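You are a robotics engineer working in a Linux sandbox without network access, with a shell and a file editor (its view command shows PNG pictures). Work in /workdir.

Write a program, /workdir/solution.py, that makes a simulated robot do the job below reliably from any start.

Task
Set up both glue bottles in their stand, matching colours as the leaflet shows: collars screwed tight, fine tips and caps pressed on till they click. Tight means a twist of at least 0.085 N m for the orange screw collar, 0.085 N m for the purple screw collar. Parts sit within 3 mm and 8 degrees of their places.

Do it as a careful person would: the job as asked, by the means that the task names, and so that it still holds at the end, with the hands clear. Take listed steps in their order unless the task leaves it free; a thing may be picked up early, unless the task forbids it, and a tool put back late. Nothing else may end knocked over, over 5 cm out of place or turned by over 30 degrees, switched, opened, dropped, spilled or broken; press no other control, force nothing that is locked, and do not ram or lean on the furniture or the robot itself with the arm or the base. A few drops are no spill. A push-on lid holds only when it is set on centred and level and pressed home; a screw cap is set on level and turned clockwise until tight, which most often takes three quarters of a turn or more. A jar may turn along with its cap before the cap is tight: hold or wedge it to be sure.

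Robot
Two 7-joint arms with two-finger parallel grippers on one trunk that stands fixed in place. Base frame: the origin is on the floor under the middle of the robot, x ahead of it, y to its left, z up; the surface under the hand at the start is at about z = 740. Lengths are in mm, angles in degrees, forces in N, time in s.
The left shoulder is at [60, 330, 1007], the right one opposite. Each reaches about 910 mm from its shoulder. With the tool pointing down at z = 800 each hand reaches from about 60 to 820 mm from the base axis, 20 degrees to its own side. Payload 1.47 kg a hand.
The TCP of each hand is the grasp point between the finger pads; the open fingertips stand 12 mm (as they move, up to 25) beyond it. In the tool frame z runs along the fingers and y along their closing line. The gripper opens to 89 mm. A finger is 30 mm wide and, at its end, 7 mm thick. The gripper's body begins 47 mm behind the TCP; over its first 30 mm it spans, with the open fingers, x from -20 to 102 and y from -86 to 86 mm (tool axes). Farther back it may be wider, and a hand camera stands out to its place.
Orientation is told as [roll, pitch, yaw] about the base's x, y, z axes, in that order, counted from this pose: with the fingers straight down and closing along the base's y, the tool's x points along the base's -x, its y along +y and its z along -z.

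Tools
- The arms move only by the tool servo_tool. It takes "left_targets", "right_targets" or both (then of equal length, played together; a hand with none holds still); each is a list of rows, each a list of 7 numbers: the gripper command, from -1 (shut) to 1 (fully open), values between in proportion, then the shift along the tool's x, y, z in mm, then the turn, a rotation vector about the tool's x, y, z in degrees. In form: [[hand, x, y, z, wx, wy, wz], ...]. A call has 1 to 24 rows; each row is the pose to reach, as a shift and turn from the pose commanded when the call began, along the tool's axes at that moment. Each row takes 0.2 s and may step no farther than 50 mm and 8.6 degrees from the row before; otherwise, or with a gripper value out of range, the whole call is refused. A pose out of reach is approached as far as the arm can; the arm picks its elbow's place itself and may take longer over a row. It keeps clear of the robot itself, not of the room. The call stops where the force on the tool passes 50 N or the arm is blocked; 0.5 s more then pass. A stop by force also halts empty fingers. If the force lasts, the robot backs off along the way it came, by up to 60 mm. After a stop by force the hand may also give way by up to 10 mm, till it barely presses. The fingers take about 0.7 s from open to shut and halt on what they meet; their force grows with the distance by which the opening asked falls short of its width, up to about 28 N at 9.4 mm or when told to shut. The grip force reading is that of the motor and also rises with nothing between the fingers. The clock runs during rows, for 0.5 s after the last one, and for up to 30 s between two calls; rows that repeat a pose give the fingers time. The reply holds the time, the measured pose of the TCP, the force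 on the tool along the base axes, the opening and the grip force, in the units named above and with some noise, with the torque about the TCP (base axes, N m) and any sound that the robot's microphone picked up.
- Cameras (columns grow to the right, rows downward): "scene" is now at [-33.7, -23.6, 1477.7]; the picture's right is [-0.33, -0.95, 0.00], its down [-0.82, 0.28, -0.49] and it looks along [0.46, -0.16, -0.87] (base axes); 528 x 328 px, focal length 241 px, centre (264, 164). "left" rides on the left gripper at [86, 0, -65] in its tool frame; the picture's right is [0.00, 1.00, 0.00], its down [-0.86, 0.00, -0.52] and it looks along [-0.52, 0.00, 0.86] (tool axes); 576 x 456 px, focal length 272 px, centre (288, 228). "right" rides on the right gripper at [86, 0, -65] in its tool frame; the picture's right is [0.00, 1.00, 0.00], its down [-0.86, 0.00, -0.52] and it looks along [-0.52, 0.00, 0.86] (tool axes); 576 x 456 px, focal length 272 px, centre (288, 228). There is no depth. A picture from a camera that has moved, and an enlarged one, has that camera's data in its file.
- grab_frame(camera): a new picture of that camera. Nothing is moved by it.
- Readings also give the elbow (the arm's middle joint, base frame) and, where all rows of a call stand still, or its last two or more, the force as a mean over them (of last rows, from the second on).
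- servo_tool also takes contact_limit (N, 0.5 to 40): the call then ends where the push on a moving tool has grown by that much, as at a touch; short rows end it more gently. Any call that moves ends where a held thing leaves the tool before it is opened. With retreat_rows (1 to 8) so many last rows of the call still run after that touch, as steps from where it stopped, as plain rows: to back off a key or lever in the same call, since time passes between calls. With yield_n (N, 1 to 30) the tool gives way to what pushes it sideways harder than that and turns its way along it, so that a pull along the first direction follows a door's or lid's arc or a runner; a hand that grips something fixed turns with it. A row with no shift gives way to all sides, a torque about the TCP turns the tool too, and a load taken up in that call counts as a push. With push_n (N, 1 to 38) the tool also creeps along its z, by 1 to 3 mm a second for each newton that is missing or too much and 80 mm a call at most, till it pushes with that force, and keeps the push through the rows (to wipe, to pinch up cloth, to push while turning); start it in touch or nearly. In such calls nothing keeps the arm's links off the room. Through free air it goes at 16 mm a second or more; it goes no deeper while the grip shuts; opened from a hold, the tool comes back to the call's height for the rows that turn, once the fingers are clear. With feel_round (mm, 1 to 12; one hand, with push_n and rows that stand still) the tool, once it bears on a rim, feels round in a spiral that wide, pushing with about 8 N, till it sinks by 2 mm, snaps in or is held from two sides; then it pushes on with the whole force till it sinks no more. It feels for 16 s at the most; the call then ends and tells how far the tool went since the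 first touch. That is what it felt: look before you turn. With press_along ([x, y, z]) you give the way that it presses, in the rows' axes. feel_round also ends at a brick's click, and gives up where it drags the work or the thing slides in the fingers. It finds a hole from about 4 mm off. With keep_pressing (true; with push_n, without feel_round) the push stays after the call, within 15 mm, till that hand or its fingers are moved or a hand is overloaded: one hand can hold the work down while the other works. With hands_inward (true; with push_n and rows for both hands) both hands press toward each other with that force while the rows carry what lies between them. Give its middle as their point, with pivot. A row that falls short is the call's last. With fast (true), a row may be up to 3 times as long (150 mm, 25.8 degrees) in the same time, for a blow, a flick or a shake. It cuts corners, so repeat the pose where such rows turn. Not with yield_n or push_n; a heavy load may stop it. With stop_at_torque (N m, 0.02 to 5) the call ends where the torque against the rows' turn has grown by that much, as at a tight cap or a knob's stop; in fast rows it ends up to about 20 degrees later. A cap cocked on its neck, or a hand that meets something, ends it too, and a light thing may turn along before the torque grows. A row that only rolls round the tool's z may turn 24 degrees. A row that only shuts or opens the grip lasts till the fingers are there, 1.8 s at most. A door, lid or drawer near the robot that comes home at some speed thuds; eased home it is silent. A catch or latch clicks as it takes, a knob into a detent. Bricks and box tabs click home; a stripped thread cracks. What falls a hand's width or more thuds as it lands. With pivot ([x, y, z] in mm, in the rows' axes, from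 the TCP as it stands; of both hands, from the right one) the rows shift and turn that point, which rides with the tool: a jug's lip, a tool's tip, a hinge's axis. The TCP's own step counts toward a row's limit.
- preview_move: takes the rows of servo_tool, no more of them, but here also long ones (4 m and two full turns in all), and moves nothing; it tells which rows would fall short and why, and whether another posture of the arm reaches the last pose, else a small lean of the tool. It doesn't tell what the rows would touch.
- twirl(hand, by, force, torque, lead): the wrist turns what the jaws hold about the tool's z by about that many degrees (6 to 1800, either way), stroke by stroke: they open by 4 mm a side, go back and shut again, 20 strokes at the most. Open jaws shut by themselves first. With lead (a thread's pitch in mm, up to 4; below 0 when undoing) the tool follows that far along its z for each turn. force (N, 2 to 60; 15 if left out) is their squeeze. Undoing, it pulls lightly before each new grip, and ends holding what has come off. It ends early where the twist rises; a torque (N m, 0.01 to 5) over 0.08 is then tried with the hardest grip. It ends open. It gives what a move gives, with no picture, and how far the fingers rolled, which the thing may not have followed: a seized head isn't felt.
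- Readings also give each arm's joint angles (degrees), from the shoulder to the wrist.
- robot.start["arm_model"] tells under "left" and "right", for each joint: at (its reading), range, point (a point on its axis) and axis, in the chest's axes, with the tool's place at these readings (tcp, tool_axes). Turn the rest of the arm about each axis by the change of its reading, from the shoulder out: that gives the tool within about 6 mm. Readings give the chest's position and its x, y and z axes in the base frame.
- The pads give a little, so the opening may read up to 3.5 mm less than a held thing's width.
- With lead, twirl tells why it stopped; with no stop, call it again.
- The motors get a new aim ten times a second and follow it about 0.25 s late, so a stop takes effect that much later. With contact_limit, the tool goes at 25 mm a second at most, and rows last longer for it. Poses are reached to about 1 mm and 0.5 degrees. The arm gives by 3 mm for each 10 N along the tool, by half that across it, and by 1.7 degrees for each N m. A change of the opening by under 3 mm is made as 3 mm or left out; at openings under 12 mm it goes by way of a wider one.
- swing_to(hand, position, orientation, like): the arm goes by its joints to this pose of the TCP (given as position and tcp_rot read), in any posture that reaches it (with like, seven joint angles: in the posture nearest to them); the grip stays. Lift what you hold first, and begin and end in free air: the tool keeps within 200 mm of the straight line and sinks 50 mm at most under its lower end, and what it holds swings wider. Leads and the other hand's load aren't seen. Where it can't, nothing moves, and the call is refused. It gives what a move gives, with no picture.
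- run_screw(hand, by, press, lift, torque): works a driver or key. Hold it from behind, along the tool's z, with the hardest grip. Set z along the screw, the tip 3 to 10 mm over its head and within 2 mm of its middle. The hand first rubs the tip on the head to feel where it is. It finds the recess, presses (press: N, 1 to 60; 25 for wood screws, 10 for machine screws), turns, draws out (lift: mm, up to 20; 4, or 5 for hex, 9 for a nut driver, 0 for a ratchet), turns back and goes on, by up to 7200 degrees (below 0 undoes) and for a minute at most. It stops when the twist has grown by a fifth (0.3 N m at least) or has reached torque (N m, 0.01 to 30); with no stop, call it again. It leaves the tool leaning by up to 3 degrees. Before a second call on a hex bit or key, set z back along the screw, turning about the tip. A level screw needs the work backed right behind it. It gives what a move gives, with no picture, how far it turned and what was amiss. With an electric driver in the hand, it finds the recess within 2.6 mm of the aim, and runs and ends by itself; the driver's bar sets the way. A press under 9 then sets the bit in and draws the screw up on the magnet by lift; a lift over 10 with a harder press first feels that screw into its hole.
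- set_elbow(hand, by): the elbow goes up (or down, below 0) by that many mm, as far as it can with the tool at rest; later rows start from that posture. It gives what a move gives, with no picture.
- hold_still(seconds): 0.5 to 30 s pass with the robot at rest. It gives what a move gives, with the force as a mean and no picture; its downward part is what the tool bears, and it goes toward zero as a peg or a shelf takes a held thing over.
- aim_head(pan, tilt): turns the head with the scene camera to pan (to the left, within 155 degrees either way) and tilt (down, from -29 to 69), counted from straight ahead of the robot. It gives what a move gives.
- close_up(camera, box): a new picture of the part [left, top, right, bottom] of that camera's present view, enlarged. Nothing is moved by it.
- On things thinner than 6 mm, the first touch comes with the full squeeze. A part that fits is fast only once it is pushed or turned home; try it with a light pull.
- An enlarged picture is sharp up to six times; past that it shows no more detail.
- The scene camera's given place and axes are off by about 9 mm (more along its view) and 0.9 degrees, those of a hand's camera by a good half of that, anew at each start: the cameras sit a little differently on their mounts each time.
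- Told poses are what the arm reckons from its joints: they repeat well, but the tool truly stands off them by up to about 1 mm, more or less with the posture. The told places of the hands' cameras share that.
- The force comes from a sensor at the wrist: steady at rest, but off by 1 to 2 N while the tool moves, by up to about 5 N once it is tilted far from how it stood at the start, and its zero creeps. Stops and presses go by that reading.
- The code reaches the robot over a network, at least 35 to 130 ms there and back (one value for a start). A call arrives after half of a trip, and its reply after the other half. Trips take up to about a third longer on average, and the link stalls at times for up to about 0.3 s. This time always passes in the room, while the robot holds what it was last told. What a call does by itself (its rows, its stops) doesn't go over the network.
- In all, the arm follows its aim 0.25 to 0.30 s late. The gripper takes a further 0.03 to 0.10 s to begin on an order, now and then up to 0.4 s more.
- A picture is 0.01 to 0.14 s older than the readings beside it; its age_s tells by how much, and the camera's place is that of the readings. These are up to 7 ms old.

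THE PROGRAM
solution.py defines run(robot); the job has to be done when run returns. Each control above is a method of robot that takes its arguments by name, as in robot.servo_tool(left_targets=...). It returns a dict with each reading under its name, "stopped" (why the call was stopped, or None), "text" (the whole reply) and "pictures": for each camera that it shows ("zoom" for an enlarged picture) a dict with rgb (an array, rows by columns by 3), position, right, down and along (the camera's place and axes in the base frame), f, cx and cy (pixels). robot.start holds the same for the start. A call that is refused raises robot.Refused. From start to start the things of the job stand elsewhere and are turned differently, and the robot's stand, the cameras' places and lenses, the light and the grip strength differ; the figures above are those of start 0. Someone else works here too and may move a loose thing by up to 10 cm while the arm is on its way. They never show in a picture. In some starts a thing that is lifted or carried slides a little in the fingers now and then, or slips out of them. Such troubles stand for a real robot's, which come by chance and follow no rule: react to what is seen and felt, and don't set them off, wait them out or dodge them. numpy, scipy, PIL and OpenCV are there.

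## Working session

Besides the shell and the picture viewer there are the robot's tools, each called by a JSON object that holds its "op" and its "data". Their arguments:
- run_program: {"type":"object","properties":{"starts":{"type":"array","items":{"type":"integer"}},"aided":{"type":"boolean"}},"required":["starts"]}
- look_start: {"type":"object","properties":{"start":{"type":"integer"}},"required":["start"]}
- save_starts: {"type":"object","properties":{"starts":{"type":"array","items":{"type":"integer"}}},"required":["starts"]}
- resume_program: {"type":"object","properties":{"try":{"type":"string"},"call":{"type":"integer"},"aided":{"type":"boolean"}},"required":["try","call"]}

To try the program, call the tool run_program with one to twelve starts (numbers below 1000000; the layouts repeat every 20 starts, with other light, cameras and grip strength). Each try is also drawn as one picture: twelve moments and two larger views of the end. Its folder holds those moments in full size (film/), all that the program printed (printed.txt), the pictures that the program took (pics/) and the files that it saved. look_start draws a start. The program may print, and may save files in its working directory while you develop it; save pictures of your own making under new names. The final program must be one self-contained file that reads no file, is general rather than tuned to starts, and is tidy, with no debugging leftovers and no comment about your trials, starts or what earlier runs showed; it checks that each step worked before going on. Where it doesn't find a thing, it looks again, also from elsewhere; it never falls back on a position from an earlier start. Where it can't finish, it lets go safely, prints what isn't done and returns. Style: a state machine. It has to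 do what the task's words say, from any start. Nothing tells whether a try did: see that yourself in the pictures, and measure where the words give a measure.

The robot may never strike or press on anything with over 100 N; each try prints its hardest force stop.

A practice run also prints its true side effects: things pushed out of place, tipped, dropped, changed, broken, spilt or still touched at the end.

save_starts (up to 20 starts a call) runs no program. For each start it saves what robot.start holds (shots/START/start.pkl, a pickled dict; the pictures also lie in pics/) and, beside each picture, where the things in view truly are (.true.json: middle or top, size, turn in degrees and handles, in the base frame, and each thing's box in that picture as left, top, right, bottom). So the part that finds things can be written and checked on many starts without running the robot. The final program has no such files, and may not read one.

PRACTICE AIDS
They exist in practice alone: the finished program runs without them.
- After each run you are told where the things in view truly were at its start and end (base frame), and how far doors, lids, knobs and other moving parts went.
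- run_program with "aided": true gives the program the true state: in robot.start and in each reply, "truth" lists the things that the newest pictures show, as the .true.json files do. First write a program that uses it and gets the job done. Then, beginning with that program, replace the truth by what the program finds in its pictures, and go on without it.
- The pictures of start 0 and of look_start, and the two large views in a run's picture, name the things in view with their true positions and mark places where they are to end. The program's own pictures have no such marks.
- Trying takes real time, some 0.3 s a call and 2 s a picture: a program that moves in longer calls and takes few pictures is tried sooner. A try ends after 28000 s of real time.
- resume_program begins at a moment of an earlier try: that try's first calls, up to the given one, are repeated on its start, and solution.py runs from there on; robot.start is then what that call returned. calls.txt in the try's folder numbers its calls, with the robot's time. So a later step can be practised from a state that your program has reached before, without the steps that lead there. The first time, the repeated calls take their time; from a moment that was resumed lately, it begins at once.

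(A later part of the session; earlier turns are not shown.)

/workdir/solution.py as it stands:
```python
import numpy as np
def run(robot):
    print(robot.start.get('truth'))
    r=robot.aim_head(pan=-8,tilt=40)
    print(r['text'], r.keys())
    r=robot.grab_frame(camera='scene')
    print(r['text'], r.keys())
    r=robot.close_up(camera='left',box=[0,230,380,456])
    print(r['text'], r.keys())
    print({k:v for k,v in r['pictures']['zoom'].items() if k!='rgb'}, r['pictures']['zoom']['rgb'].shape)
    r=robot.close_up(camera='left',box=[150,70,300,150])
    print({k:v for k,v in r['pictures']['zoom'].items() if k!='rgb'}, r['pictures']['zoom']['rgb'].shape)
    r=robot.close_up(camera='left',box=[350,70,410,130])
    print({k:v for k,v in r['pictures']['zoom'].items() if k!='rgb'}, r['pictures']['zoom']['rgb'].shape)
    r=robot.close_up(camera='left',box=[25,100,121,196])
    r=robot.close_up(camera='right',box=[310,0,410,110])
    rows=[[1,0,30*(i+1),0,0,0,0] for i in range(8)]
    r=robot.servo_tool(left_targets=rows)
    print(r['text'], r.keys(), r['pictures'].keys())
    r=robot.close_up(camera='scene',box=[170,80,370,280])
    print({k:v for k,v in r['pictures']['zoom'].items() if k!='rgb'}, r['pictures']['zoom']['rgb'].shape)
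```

{"op": "run_program", "data": {"starts": [0], "aided": true}}

```text
start 0: the program ran to its end; ended at 4 s after 9 calls; force stops 0; side effects: none; picture: runs/003_start0/film.png
truly, at the start (base frame, mm): orange label glue bottle middle [465.0, -248.0, 787.0], turned -125.0 degrees; purple label glue bottle middle [565.0, -231.0, 778.0], turned -159.0 degrees; orange screw collar middle [292.0, -2.0, 761.0], turned -7.0 degrees; orange fine tip middle [418.0, 109.0, 756.0], turned 68.0 degrees; orange tall cap middle [393.0, -405.0, 747.0], turned 104.0 degrees; purple screw collar middle [325.0, -400.0, 752.0], turned -55.0 degrees; purple tall cap middle [252.0, 172.0, 752.0], turned 112.0 degrees; foam sticker f middle [540.0, -573.0, 754.0], turned -90.0 degrees; glue bottle stand middle [430.0, -70.0, 763.0], turned -90.0 degrees; red foam heart middle [537.0, -639.0, 754.0], turned -90.0 degrees; foam sticker p middle [618.0, -573.0, 754.0], turned -90.0 degrees; glue parts board middle [395.0, -70.0, 749.0], turned -90.0 degrees; foam sticker c middle [618.0, -639.0, 754.0], turned -90.0 degrees; foam sticker o middle [540.0, -705.0, 754.0], turned -90.0 degrees; glue bottle leaflet middle [712.0, -109.0, 873.0], turned -92.0 degrees; foam sticker r middle [696.0, -573.0, 754.0], turned -90.0 degrees
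truly, at the end (base frame, mm): orange label glue bottle middle [465.0, -248.0, 787.0], turned -125.0 degrees; purple label glue bottle middle [565.0, -231.0, 778.0], turned -159.0 degrees; orange screw collar middle [292.0, -2.0, 761.0], turned -7.0 degrees; orange fine tip middle [418.0, 109.0, 756.0], turned 68.0 degrees; orange tall cap middle [393.0, -405.0, 747.0], turned 104.0 degrees; purple screw collar middle [325.0, -400.0, 752.0], turned -55.0 degrees; purple fine tip middle [244.0, 38.0, 747.0], turned -116.0 degrees; purple tall cap middle [252.0, 172.0, 752.0], turned 112.0 degrees; foam sticker f middle [540.0, -573.0, 754.0], turned -90.0 degrees; red foam heart middle [537.0, -639.0, 754.0], turned -90.0 degrees; foam sticker p middle [618.0, -573.0, 754.0], turned -90.0 degrees; foam sticker c middle [618.0, -639.0, 754.0], turned -90.0 degrees; foam sticker o middle [540.0, -705.0, 754.0], turned -90.0 degrees; foam sticker r middle [696.0, -573.0, 754.0], turned -90.0 degrees; foam sticker n middle [618.0, -705.0, 754.0], turned -90.0 degrees; foam sticker u middle [696.0, -639.0, 754.0], turned -90.0 degrees
'truth', 'pictures'])
taken dict_keys(['stopped', 'text', 'taken', 'truth', 'pictures'])
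1.52 times; it has an f, cx and cy of its own dict_keys(['stopped', 'text', '1.52 times; it has an f, cx and cy of its own', 'truth', 'pictures'])
{'position': array([ 376.2,    9.9, 1119.9]), 'right': array([5.0e-04, 1.0e+00, 1.1e-03]), 'down': array([ 0.8558, -0.001 ,  0.5174]), 'along': array([ 5.174e-01,  7.000e-04, -8.558e-01]), 'f': 411.7, 'cx': 436.5, 'cy': 110.4, 'age_s': 0.026} (456, 576, 3)
{'position': array([ 376.2,    9.9, 1119.9]), 'right': array([5.0e-04, 1.0e+00, 1.1e-03]), 'down': array([ 0.8558, -0.001 ,  0.5174]), 'along': array([ 5.174e-01,  7.000e-04, -8.558e-01]), 'f': 1043.1, 'cx': 529.9, 'cy': 681.1, 'age_s': 0.043} (456, 576, 3)
{'position': array([ 376.2,    9.9, 1119.9]), 'right': array([5.0e-04, 1.0e+00, 1.1e-03]), 'down': array([ 0.8558, -0.001 ,  0.5174]), 'along': array([ 5.174e-01,  7.000e-04, -8.558e-01]), 'f': 2064.4, 'cx': -411.2, 'cy': 1200.8, 'age_s': 0.036} (456, 576, 3)
time: 4.0
left_position: [461.7, 250.7, 1055.1]
left_tcp_rot: [-0.1, 0.0, 0.0]
left_ft_force: [0.0, -0.2, -0.1]
left_torque: [0.03, 0.0, 0.01]
left_finger_gap: 88.8
left_gripper_force: 0.1
left_joint angles: [15.8, -13.6, -4.1, 116.7, -0.9, 76.9, -168.0]
left_elbow: [44.0, 337.9, 1303.9]
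right_position: [458.3, -465.6, 1001.8]
right_tcp_rot: [0.1, 0.2, 0.1]
right_ft_force: [0.2, -0.1, 0.1]
right_torque: [0.02, 0.04, 0.0]
right_finger_gap: 88.8
right_gripper_force: 0.1
right_joint angles: [-65.8, -14.5, 42.9, 122.1, 10.5, 69.2, 152.3]
right_elbow: [77.9, -282.1, 1300.2]
left joints allow a turn about the tool's z of: [10.0, -350.0]
chest position: [0.0, -0.1, 1007.0]
chest axes: [[1.0, 0.0, 0.0], [0.0, 1.0, 0.0], [0.0, 0.0, 1.0]]
head pan, tilt: [-8.0, 40.1] dict_keys(['stopped', 'text', 'time', 'left_position', 'left_tcp_rot', 'left_ft_force', 'left_torque', 'left_finger_gap', 'left_gripper_force', 'left_joint angles', 'left_elbow', 'right_position', 'right_tcp_rot', 'right_ft_force', 'right_torque', 'right_finger_gap', 'right_gripper_force', 'right_joint angles', 'right_elbow', "left joints allow a turn about the tool's z of", 'chest position', 'chest axes', 'head pan, tilt', 'truth', 'pictures']) dict_keys([])
{'position': array([  -8.2,  -13.1, 1507.9]), 'right': array([-1.387e-01, -9.903e-01,  1.000e-04]), 'down': array([-0.6376,  0.0892, -0.7652]), 'along': array([ 0.7578, -0.1061, -0.6438]), 'f': 394.6, 'cx': 254.2, 'cy': 137.8, 'age_s': 0.044} (328, 528, 3)
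```

```bash
cd /workdir; ls runs/003_start0 runs/003_start0/pics; cat runs/003_start0/calls.txt; head -c 3000 runs/003_start0/printed.txt
```

```text
runs/003_start0:
calls.txt
film
film.png
pics
printed.txt
solution.py

runs/003_start0/pics:
000_left.json
000_left.png
000_right.json
000_right.png
000_scene.json
000_scene.png
002_scene.json
002_scene.png
003_zoom.json
003_zoom.png
004_zoom.json
004_zoom.png
005_zoom.json
005_zoom.png
006_zoom.json
006_zoom.png
007_zoom.json
007_zoom.png
009_zoom.json
009_zoom.png
1 1.3 s aim_head
2 1.4 s grab_frame
3 1.4 s close_up
4 1.5 s close_up
5 1.5 s close_up
6 1.6 s close_up
7 1.7 s close_up
8 4.0 s servo_tool
9 4.0 s close_up
[{'name': 'orange label glue bottle', 'centre': [465.0, -248.0, 787.0], 'size': [42.0, 25.0, 77.0], 'yaw': -125.0, 'tilt': 0, 'foot_top_z': [749.0, 826.0]}, {'name': 'purple label glue bottle', 'centre': [565.0, -231.0, 778.0], 'size': [42.0, 25.0, 77.0], 'yaw': -159.0, 'tilt': 0, 'foot_top_z': [740.0, 817.0]}, {'name': 'orange screw collar', 'centre': [292.0, -2.0, 761.0], 'size': [25.0, 25.0, 24.0], 'yaw': -7.0, 'tilt': 0, 'foot_top_z': [749.0, 773.0]}, {'name': 'orange fine tip', 'centre': [418.0, 109.0, 756.0], 'size': [14.0, 14.0, 37.0], 'yaw': 68.0, 'tilt': 90, 'foot_top_z': [747.0, 764.0]}, {'name': 'orange tall cap', 'centre': [393.0, -405.0, 747.0], 'size': [15.0, 15.0, 33.0], 'yaw': 104.0, 'tilt': 90, 'foot_top_z': [740.0, 755.0]}, {'name': 'purple screw collar', 'centre': [325.0, -400.0, 752.0], 'size': [25.0, 25.0, 24.0], 'yaw': -55.0, 'tilt': 0, 'foot_top_z': [740.0, 764.0]}, {'name': 'purple tall cap', 'centre': [252.0, 172.0, 752.0], 'size': [15.0, 15.0, 33.0], 'yaw': 112.0, 'tilt': 109, 'foot_top_z': [737.0, 767.0]}, {'name': 'foam sticker f', 'centre': [540.0, -573.0, 754.0], 'size': [29.0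, 40.0, 7.0], 'yaw': -90.0, 'tilt': 0, 'foot_top_z': [751.0, 758.0]}, {'name': 'glue bottle stand', 'centre': [430.0, -70.0, 763.0], 'size': [150.0, 56.0, 28.0], 'yaw': -90.0, 'tilt': 0, 'foot_top_z': [749.0, 777.0]}, {'name': 'red foam heart', 'centre': [537.0, -639.0, 754.0], 'size': [44.0, 31.0, 6.0], 'yaw': -90.0, 'tilt': 0, 'foot_top_z': [751.0, 758.0]}, {'name': 'foam sticker p', 'centre': [618.0, -573.0, 754.0], 'size': [31.0, 40.0, 7.0], 'yaw': -90.0, 'tilt': 0, 'foot_top_z': [751.0, 758.0]}, {'name': 'glue parts board', 'centre': [395.0, -70.0, 749.0], 'size': [580.0, 260.0, 18.0], 'yaw': -90.0, 'tilt': 0, 'foot_top_z': [740.0, 758.0]}, {'name': 'foam sticker c', 'centre': [618.0, -639.0, 754.0], 'size': [33.0, 40.0, 7.0], 'yaw': -90.0, 'tilt': 0, 'foot_top_z': [751.0, 758.0]}, {'name': 'foam sticker o', 'centre': [540.0, -705.0, 754.0], 'size': [33.0, 40.0, 7.0], 'yaw': -90.0, 'tilt': 0, 'foot_top_z': [751.0, 758.0]}, {'name': 'glue bottle leaflet', 'centre': [712.0, -109.0, 873.0], 'size': [420.0, 193.0, 265.0], 'yaw': -92.0, 'tilt': 0, 'foot_top_z': [740.0, 1005.0]}, {'name': 'foam sticker r', 'centre': [696.0, -573.0, 754.0], 'size': [33.0, 40.0, 7.0], 'yaw': -90.0, 'tilt': 0, 'foot_top_z': [751.0, 758.0]}]
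time: 1.3
left_position: [462.7, 10.7, 1054.5]
left_tcp_rot: [0.0, 0.0, 0.0]
left_ft_force: [0.0, 0.0, 0.0]
left_torque: [0.0, 0.0, 0.0]
left_finger_gap: 88.8
left_gripper_force: 0.1
left_joint angles: [28.8, 7.0, 10.4, 94.3, -1.3, 78.9, -140.6]
left_elbow: [131.1, 279.9, 1291.7]
right_position: [458.4, -465.6, 1001.7]
right_tcp_rot: [0.1, 0.2, 0.1]
right_ft_force: [0.1, 0.0, -0.1]
right_torque: [0.01, 0.02, 0.0]
right_finger_gap: 88.8
right_gripper_force: 0.0
right_joint angles: [-65.8, -14.5, 42.9, 122.1, 10.5, 69.2, 152.2]
right_elbow: [77.9, -282.1, 1300.2]
chest position: [0.0, -0.1, 1007.0]
chest axes: [[1.0, 0.0, 0.0], [0.
```

View /workdir/runs/003_start0/film.png

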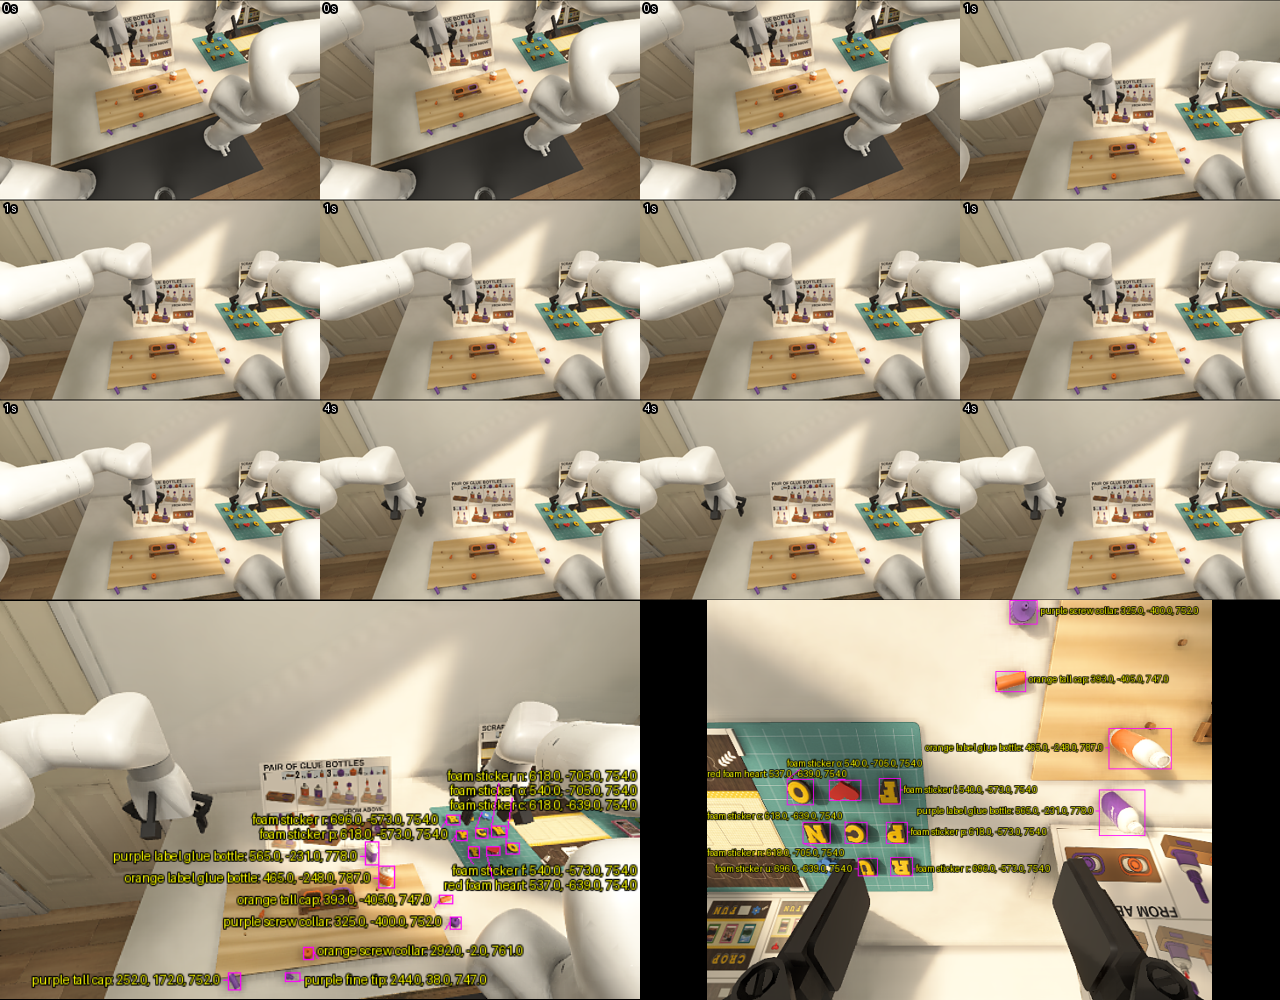

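View /workdir/v/left_0.png

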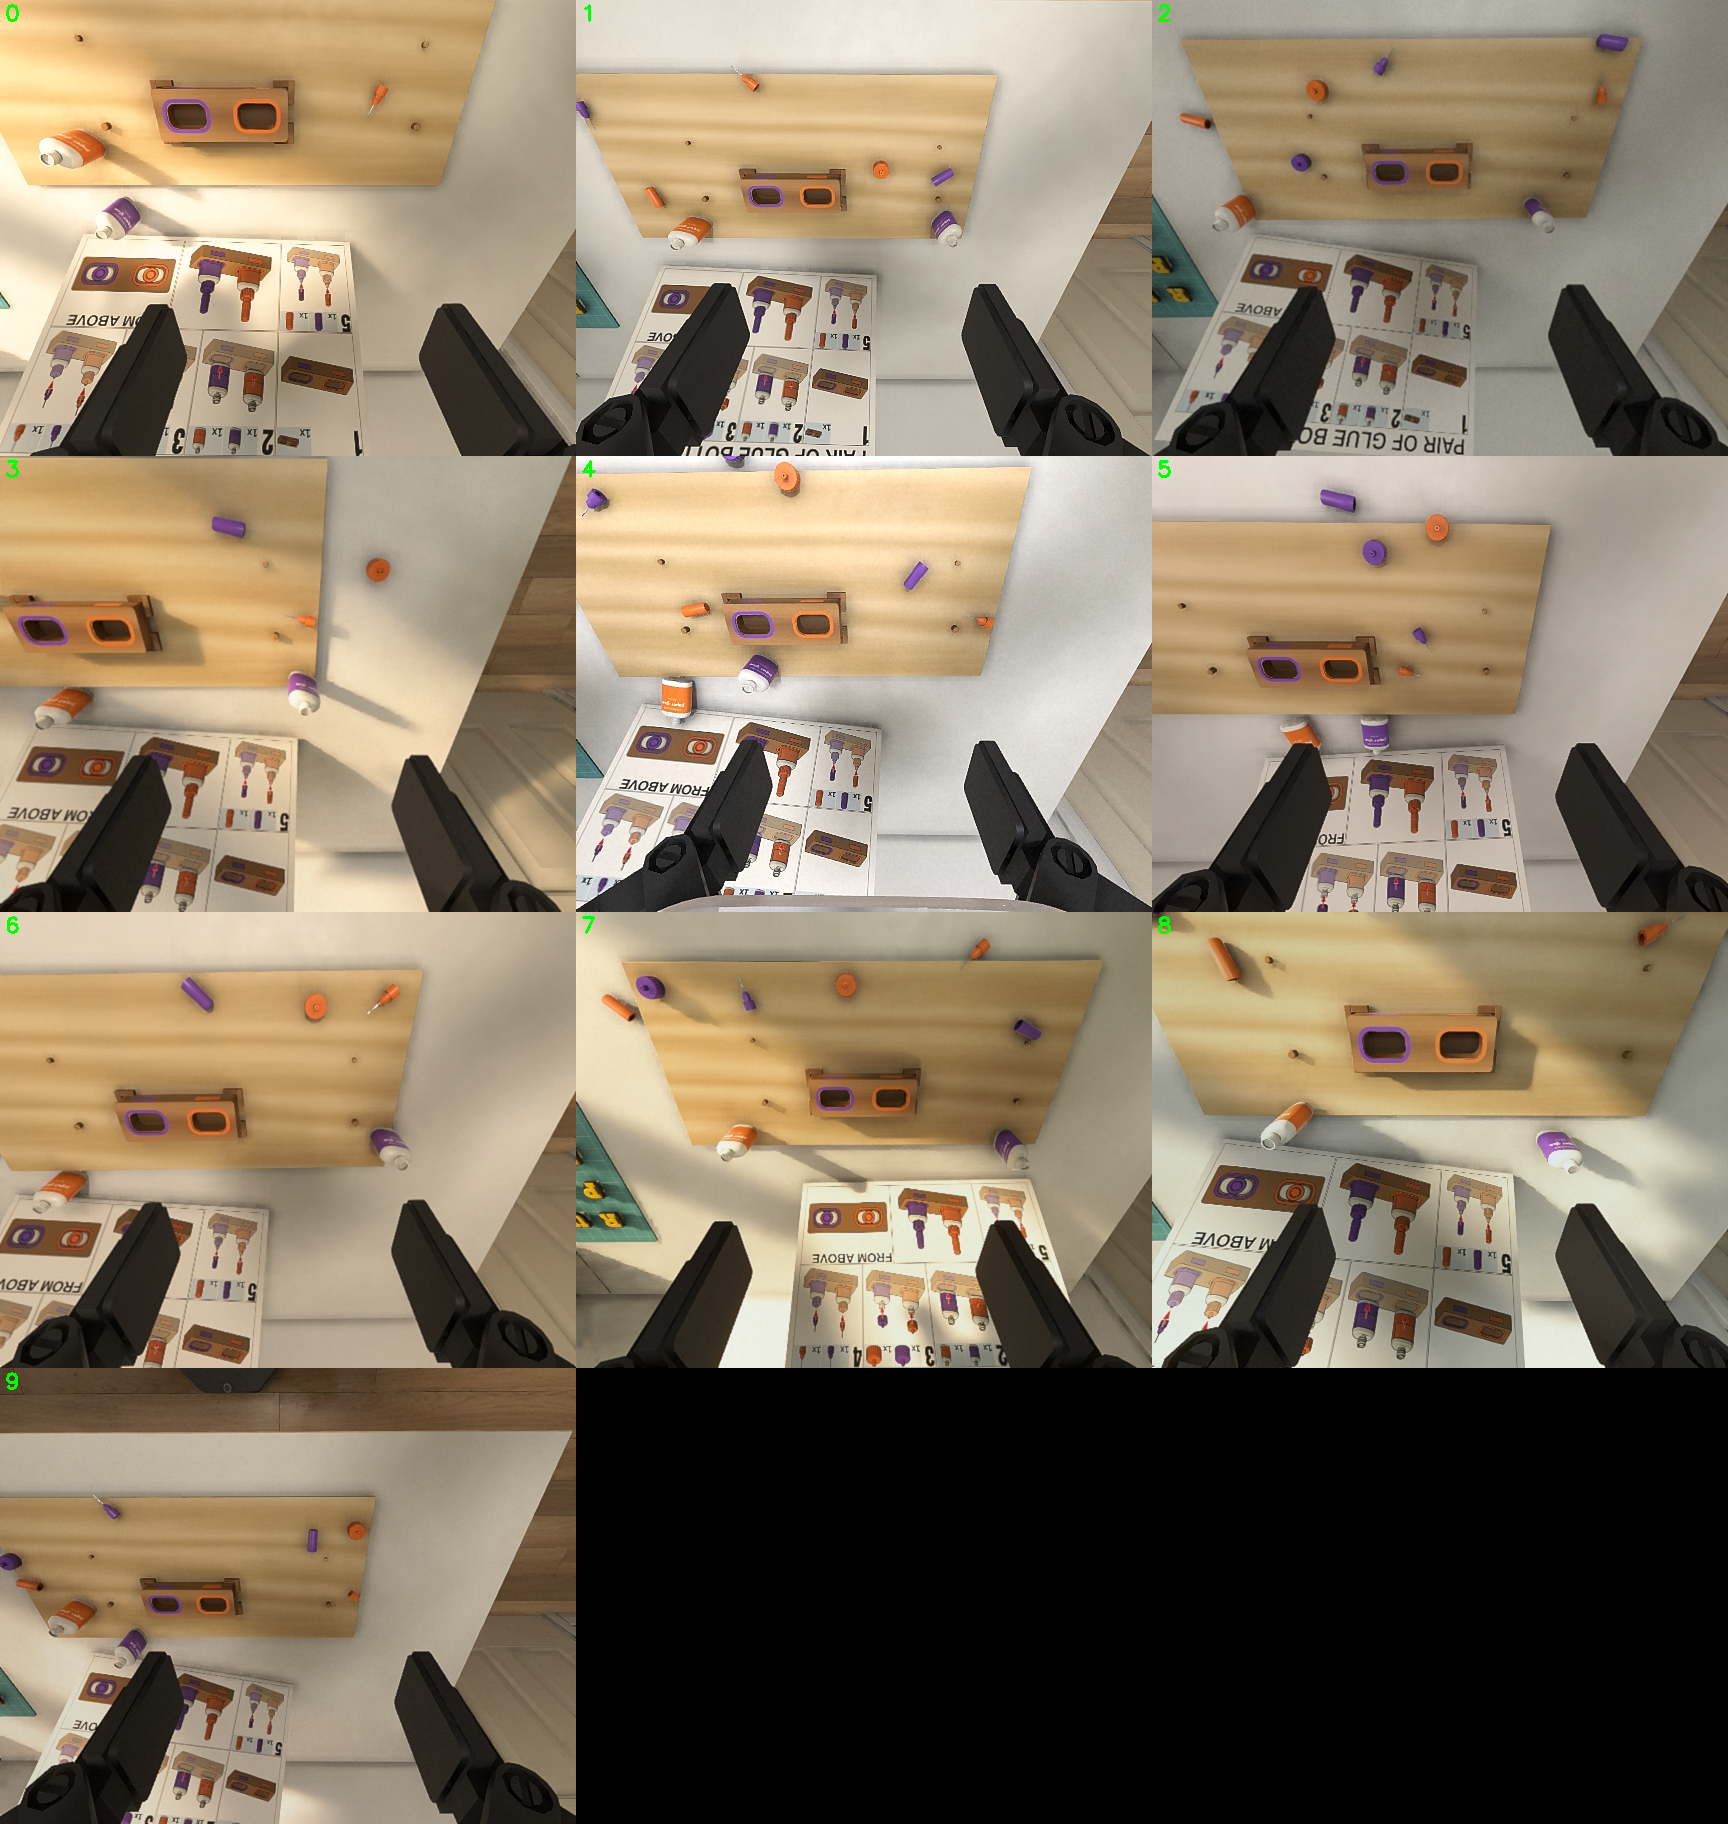

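```bash
cd /workdir; cat > m.py <<'E'
import sys,cv2,numpy as np
out=sys.argv[1]; n=int(sys.argv[2]); ims=[cv2.imread(f) for f in sys.argv[3:]]
names=[f.split('/')[-1] for f in sys.argv[3:]]
h=max(i.shape[0] for i in ims); w=max(i.shape[1] for i in ims)
ims=[cv2.copyMakeBorder(i,0,h-i.shape[0],0,w-i.shape[1],0) for i in ims]
for i,nm in zip(ims,names): cv2.putText(i,nm,(5,15),0,0.5,(0,255,0),1)
while len(ims)%n: ims.append(np.zeros_like(ims[0]))
cv2.imwrite(out,np.vstack([np.hstack(ims[i:i+n]) for i in range(0,len(ims),n)]))
E
python3 m.py v/a.png 3 runs/003_start0/pics/*zoom.png
```

```text
(no output)
```

View /workdir/v/a.png

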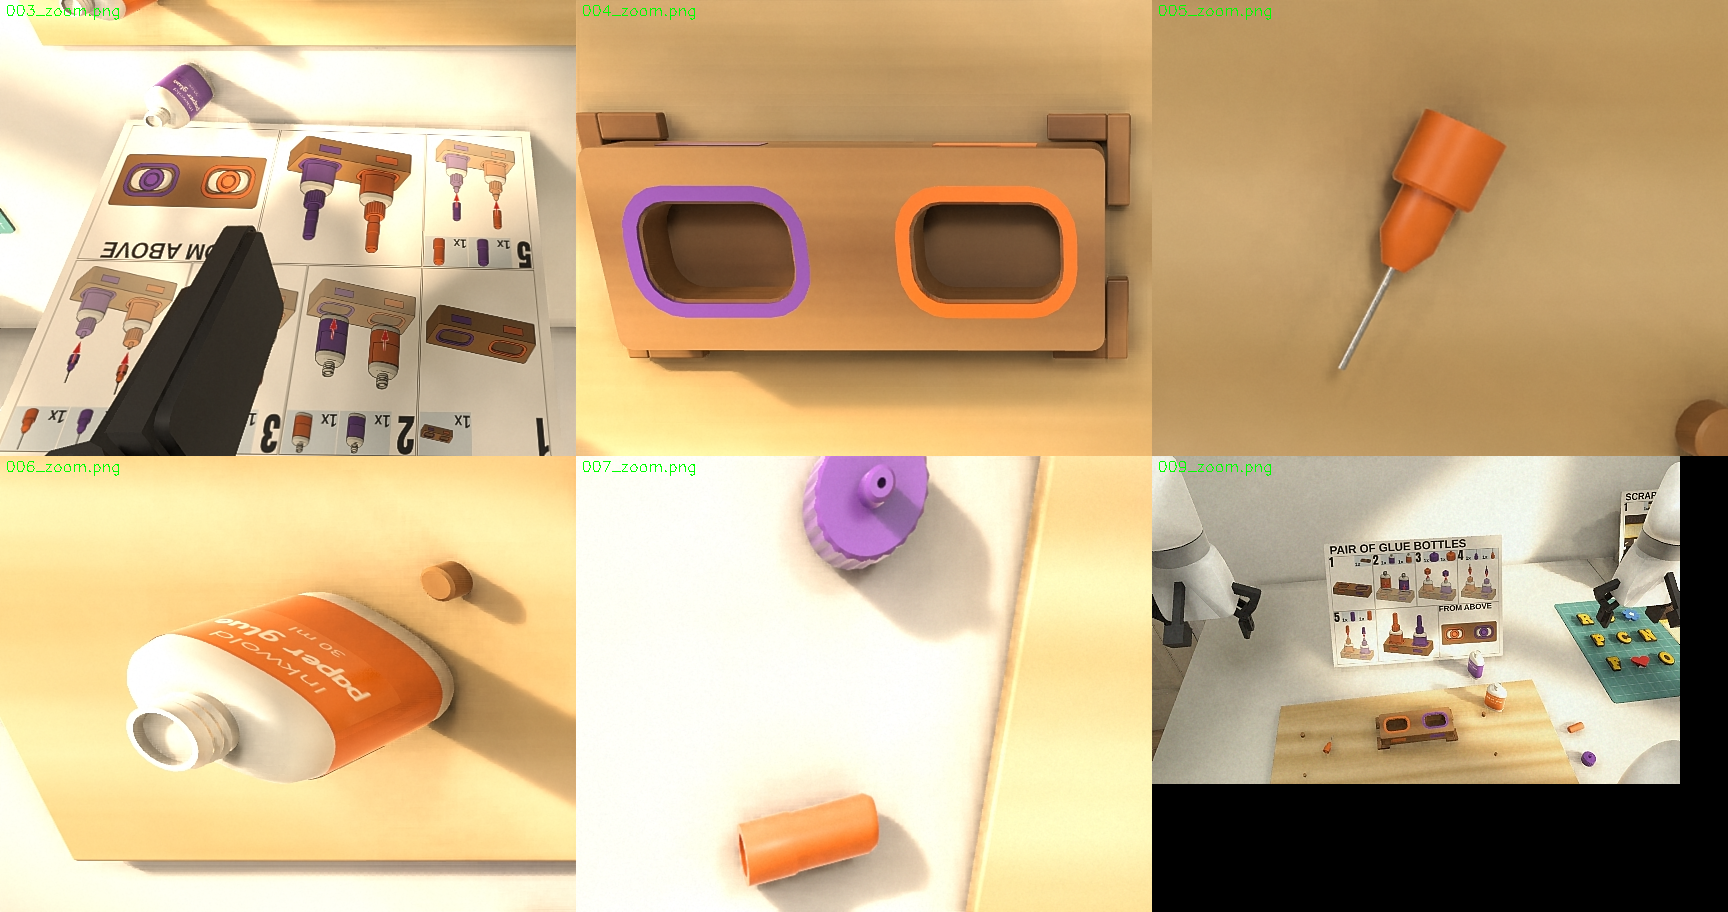

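```bash
cd /workdir; cat > t1.py <<'E'
import pickle, numpy as np
from scipy.spatial.transform import Rotation as Ro
np.set_printoptions(precision=2,suppress=True,linewidth=200)
R0=np.diag([-1.,1,-1])
for s in range(20):
    d=pickle.load(open(f'shots/{s}/start.pkl','rb'))
    o=[]
    for h in ['left','right']:
        R=Ro.from_euler('xyz',d[h+'_tcp_rot'],degrees=True).as_matrix()@R0
        p=d['pictures'][h]
        al=R.T@p['along']
        o+= [R.T@(p['position']-d[h+'_position']), np.round(np.degrees(np.arctan2(-al[0],al[2])),1), R.T@p['right']]
    print(s,*o, d['arm_model']['left']['point'][0], d['arm_model']['right']['point'][0])
E
python3 t1.py; python3 -c "import torch" ; python3 -c "import mujoco"; pip list 2>/dev/null | head -50
```

```text
0 [ 86.5  -0.8 -65.3] 31.2 [-0.  1. -0.] [ 87.03  -0.44 -64.9 ] 31.2 [-0.  1. -0.] [60.0, 330.0, 0.0] [60.0, -330.0, 0.0]
1 [ 85.8   -1.25 -65.4 ] 31.2 [ 0.  1. -0.] [ 86.3   -0.85 -65.1 ] 31.1 [0. 1. 0.] [60.0, 330.0, 0.0] [60.0, -330.0, 0.0]
2 [ 85.7    0.91 -65.5 ] 31.1 [ 0.  1. -0.] [ 85.9   0.3 -65.1] 31.1 [ 0.  1. -0.] [60.0, 330.0, 0.0] [60.0, -330.0, 0.0]
3 [ 85.5  -0.1 -65.4] 31.1 [0. 1. 0.] [ 86.29  -0.5  -64.95] 31.1 [0. 1. 0.] [60.0, 330.0, 0.0] [60.0, -330.0, 0.0]
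4 [ 86.32  -0.65 -65.35] 31.1 [0. 1. 0.] [ 86.09  -0.45 -64.95] 31.1 [0. 1. 0.] [60.0, 330.0, 0.0] [60.0, -330.0, 0.0]
5 [ 85.4   0.6 -65.3] 31.1 [0. 1. 0.] [ 85.9  -0.3 -65.2] 31.1 [0. 1. 0.] [60.0, 330.0, 0.0] [60.0, -330.0, 0.0]
6 [ 86.78   0.85 -65.85] 31.1 [-0.  1. -0.] [ 86.41   0.5  -64.95] 31.2 [-0.  1.  0.] [60.0, 330.0, 0.0] [60.0, -330.0, 0.0]
7 [ 85.4  -0.4 -65.1] 31.2 [ 0.  1. -0.] [ 85.99  -0.6  -65.35] 31.2 [ 0.  1. -0.] [60.0, 330.0, 0.0] [60.0, -330.0, 0.0]
8 [ 85.7    0.74 -65.6 ] 31.1 [ 0.  1. -0.] [ 85.8   0.1 -65.1] 31.1 [-0.  1.  0.] [60.0, 330.0, 0.0] [60.0, -330.0, 0.0]
9 [ 85.1  -0.3 -65.5] 31.1 [-0.  1. -0.] [ 86.    -0.55 -65.2 ] 31.2 [ 0.  1. -0.] [60.0, 330.0, 0.0] [60.0, -330.0, 0.0]
10 [ 87.81   0.2  -65.45] 31.1 [-0.  1.  0.] [ 87.1    0.57 -65.1 ] 31.1 [-0.  1.  0.] [60.0, 330.0, 0.0] [60.0, -330.0, 0.0]
11 [ 85.67  -0.95 -65.8 ] 31.1 [-0.  1. -0.] [ 86.1   -0.75 -65.  ] 31.1 [-0.  1. -0.] [60.0, 330.0, 0.0] [60.0, -330.0, 0.0]
12 [ 86.4   -0.55 -65.2 ] 31.0 [0. 1. 0.] [ 86.5   -0.47 -64.7 ] 31.0 [0. 1. 0.] [60.0, 330.0, 0.0] [60.0, -330.0, 0.0]
13 [ 86.7    0.71 -65.3 ] 31.1 [-0.  1. -0.] [ 86.39   0.5  -65.35] 31.0 [-0.  1. -0.] [60.0, 330.0, 0.0] [60.0, -330.0, 0.0]
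14 [ 85.5  -0.6 -65.3] 31.1 [ 0.  1. -0.] [ 84.5   -0.66 -62.3 ] 31.1 [ 0.  1. -0.] [60.0, 330.0, 0.0] [60.0, -330.0, 0.0]
15 [ 86.6  -0.6 -65.2] 31.1 [0. 1. 0.] [ 86.8  -0.2 -65.1] 31.1 [-0.  1.  0.] [60.0, 330.0, 0.0] [60.0, -330.0, 0.0]
16 [ 86.8   -0.55 -65.4 ] 31.1 [-0.  1.  0.] [ 86.71   0.   -64.85] 31.1 [0. 1. 0.] [60.0, 330.0, 0.0] [60.0, -330.0, 0.0]
17 [ 87.23  -1.03 -65.2 ] 31.2 [0. 1. 0.] [ 86.8   -0.01 -64.9 ] 31.1 [-0.  1. -0.] [60.0, 330.0, 0.0] [60.0, -330.0, 0.0]
18 [ 86.2    1.05 -65.6 ] 31.2 [0. 1. 0.] [ 85.7   0.4 -65.3] 31.2 [0. 1. 0.] [60.0, 330.0, 0.0] [60.0, -330.0, 0.0]
19 [ 85.52  -0.65 -65.35] 31.1 [-0.  1. -0.] [ 86.4  -0.5 -65.2] 31.1 [0. 1. 0.] [60.0, 330.0, 0.0] [60.0, -330.0, 0.0]Traceback (most recent call last):
  File "<string>", line 1, in <module>
    import torch
ModuleNotFoundError: No module named 'torch'
```

View /workdir/v/scene_10.png

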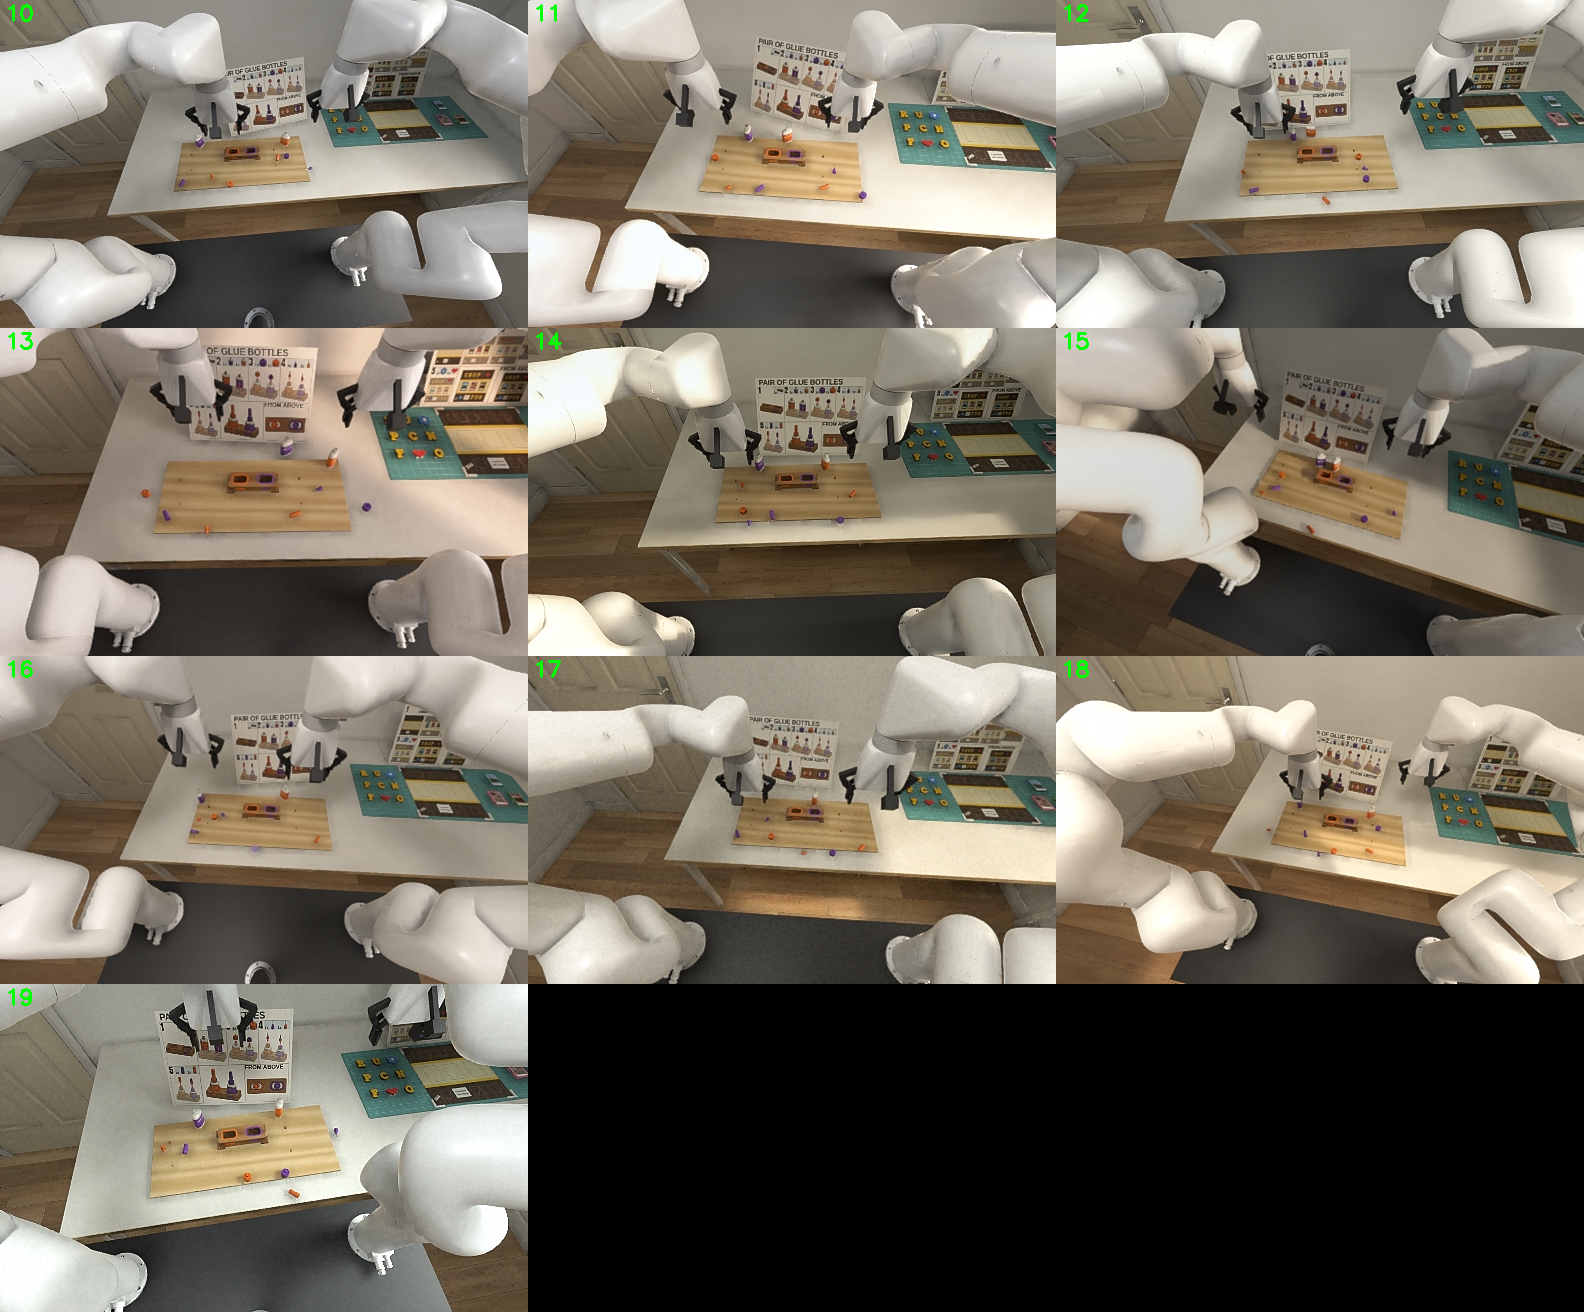

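```bash
mkdir -p /workdir/dev && cd /workdir && cat > dev/x_core.py <<'E'
import numpy as np, cv2, pickle
from scipy.spatial.transform import Rotation as Ro
np.set_printoptions(precision=2,suppress=True,linewidth=200)
R0=np.diag([-1.,1,-1])
def rot(v): return Ro.from_rotvec(np.asarray(v,float),degrees=True).as_matrix()
def rv(R): return Ro.from_matrix(R).as_rotvec(degrees=True)
def down(yaw,tilt=0): return rot([0,0,yaw])@R0@rot([0,tilt,0])
class Rig:
    def __init__(s,robot):
        s.r=robot; s.last=dict(robot.start); s.g={'left':1.,'right':1.}; s.n=0; s.log=[]
    def call(s,name,**k):
        r=getattr(s.r,name)(**k); s.n+=1
        s.last.update({a:b for a,b in r.items() if a not in('pictures',)})
        s.reply=r
        return r
    def pose(s,h):
        return np.array(s.last[h+'_position'],float), Ro.from_euler('xyz',s.last[h+'_tcp_rot'],degrees=True).as_matrix()@R0
    def show(s,h,tag=''):
        L=s.last
        extra=[l for l in s.reply['text'].split('\n') if not l.startswith(('time','left','right','chest','head'))]
        print(s.n,tag,h,'t',L['time'],L[h+'_position'],L[h+'_tcp_rot'],'F',L[h+'_ft_force'],'T',L[h+'_torque'],'gap',L[h+'_finger_gap'],'gf',L[h+'_gripper_force'],'q',L[h+'_joint angles'],s.reply['stopped'],extra)
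    def grip(s,h,gap,rows=1):
        s.g[h]=float(np.clip(gap/44.5-1,-1,1))
        return s.call('servo_tool',**{h+'_targets':[[s.g[h],0,0,0,0,0,0]]*rows})
    def move(s,h,p=None,R=None,step=40,astep=8,turn=None,**k):
        for it in range(6):
            p0,Rc=s.pose(h)
            if p is None: p=p0
            if R is None: R=Rc
            d=Rc.T@(np.asarray(p,float)-p0); w=rv(Rc.T@R)
            n=int(max(1,np.ceil(np.linalg.norm(d)/step),np.ceil(np.linalg.norm(w)/astep)))
            rows=[[s.g[h],*(d*(i+1)/n),*(w*(i+1)/n)] for i in range(min(n,24))]
            r=s.call('servo_tool',**{h+'_targets':np.array(rows).tolist()},**k)
            if n<=24 or r['stopped']: return r
    def exact(s,h,p,R=None):
        if R is None: R=s.pose(h)[1]
        for i in range(3):
            r=s.move(h,p,R)
            if r['stopped'] or np.linalg.norm(s.pose(h)[0]-p)<.25: break
    def swing(s,h,p,R,like=None):
        k=dict(like=list(like)) if like is not None else {}
        return s.call('swing_to',hand=h,position=[float(x) for x in p],orientation=Ro.from_matrix(R@R0.T).as_euler('xyz',degrees=True).tolist(),**k)
    def shot(s,h,P=None,rad=None,tag='',box=None):
        if P is not None:
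            p,R=s.pose(h)
            c=p+R@[86,0,-65]; A=R@np.array([[0,1,0],[-.856,0,-.517],[-.517,0,.856]]).T
            v=A.T@(np.asarray(P,float)-c); u=271.6*v[:2]/v[2]+[288,228]; r=max(271.6*rad/v[2],38)
            box=[u[0]-r*576/456,u[1]-r,u[0]+r*576/456,u[1]+r]
            box=np.clip(box,0,[576,456,576,456])
        if box is None: r=s.call('grab_frame',camera=h); pic=r['pictures'][h]
        else: r=s.call('close_up',camera=h,box=[int(round(b)) for b in box]); pic=r['pictures']['zoom']
        s.log.append(dict(n=s.n,tag=tag,cam=h,pic=pic,left=s.pose('left'),right=s.pose('right'),gap={k:s.last[k+'_finger_gap'] for k in s.g},truth=r.get('truth')))
        return pic
    def save(s): pickle.dump(s.log,open('log.pkl','wb'))
def tool_for_cam(P,R,dist,off=0):
    """TCP position so that the camera's axis passes through P at dist."""
    ax=R@rot([0,off,0])@[-.517,0,.856]
    return np.asarray(P,float)-dist*ax-R@[86,0,-65]
E
cat > dev/e1.py <<'E'
def run(robot):
    g=Rig(robot)
    try: go(g)
    finally: g.save()
def go(g):
    S=np.array([430,-70,777.])
    for h in ['left','right']:
        sg=1 if h=='left' else -1
        if h=='right': 
            g.swing('left',[350,330,1000],down(90)); g.show('left')
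        for yaw,tilt,dist in [(0,0,200),(0,20,170),(90,0,200),(90,15,300),(180,0,200),(180,20,170),(270,0,200)]:
            R=down(sg*yaw,tilt)
            try:
                g.swing(h,tool_for_cam(S,R,dist,12),R)
            except Exception as e:
                print('refused',e); continue
            g.show(h,f'{yaw} {tilt}')
            g.call('hold_still',seconds=.5); g.show(h)
            g.shot(h,S,70,tag='stand')
    g.swing('right',[350,-330,1000],down(-90))
    h='left'
    for name,P,rad in [('tip',[418,109,756],22),('collar',[292,-2,761],22),('cap',[252,172,752],22)]:
        for yaw,tilt,dist in [(70,25,150),(160,0,150),(250,0,150)]:
            R=down(yaw,tilt)
            try: g.swing(h,tool_for_cam(P,R,dist,5),R)
            except Exception as e:
                print('refused',e); continue
            g.show(h,name); g.shot(h,P,rad,tag=name)
    g.swing('left',[350,330,1000],down(90))
    h='right'
    for name,P,rad,views in [('bottle',[465,-248,787],50,[(0,0,200),(-90,0,200),(-135,0,200),(-45,20,200)]),('cap',[393,-405,747],22,[(-80,25,150),(-170,0,150),(-260,0,150)])]:
        for yaw,tilt,dist in views:
            R=down(yaw,tilt)
            try: g.swing(h,tool_for_cam(P,R,dist,5),R)
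            except Exception as e:
                print('refused',e); continue
            g.show(h,name); g.shot(h,P,rad,tag=name)
    g.swing(h,[300,-480,850],down(-90)); 
    for gap in [89,60,40,25,14,0]:
        g.grip(h,gap); g.show(h,'gap'); g.shot(h,tag=f'gap{gap}')
        g.move(h,[300,-480,775]); g.move(h,[300,-480,745],step=2,contact_limit=3); g.show(h,'touch'); g.move(h,[300,-480,850])
E
cat dev/x_core.py dev/e1.py > solution.py; python3 -c "
import sys; sys.path.insert(0,'dev')
from x_core import *
print(down(0,20)@[-.517,0,.856], down(0,0)@[-.517,0,.856], down(90)[:,0])
print(tool_for_cam([430,-70,777.],down(0,20),170,12),tool_for_cam([430,-70,777.],down(0,0),200,12), tool_for_cam([418,109,756],down(70,25),150,5), tool_for_cam([418,109,756],down(70,0),150,5))"
```

```text
[ 0.19  0.   -0.98] [ 0.52  0.   -0.86] [-0. -1.  0.]
[491.16 -70.   856.49] [450.45 -70.   900.96] [434.25 153.65 810.72] [424.82 127.73 825.67]
```

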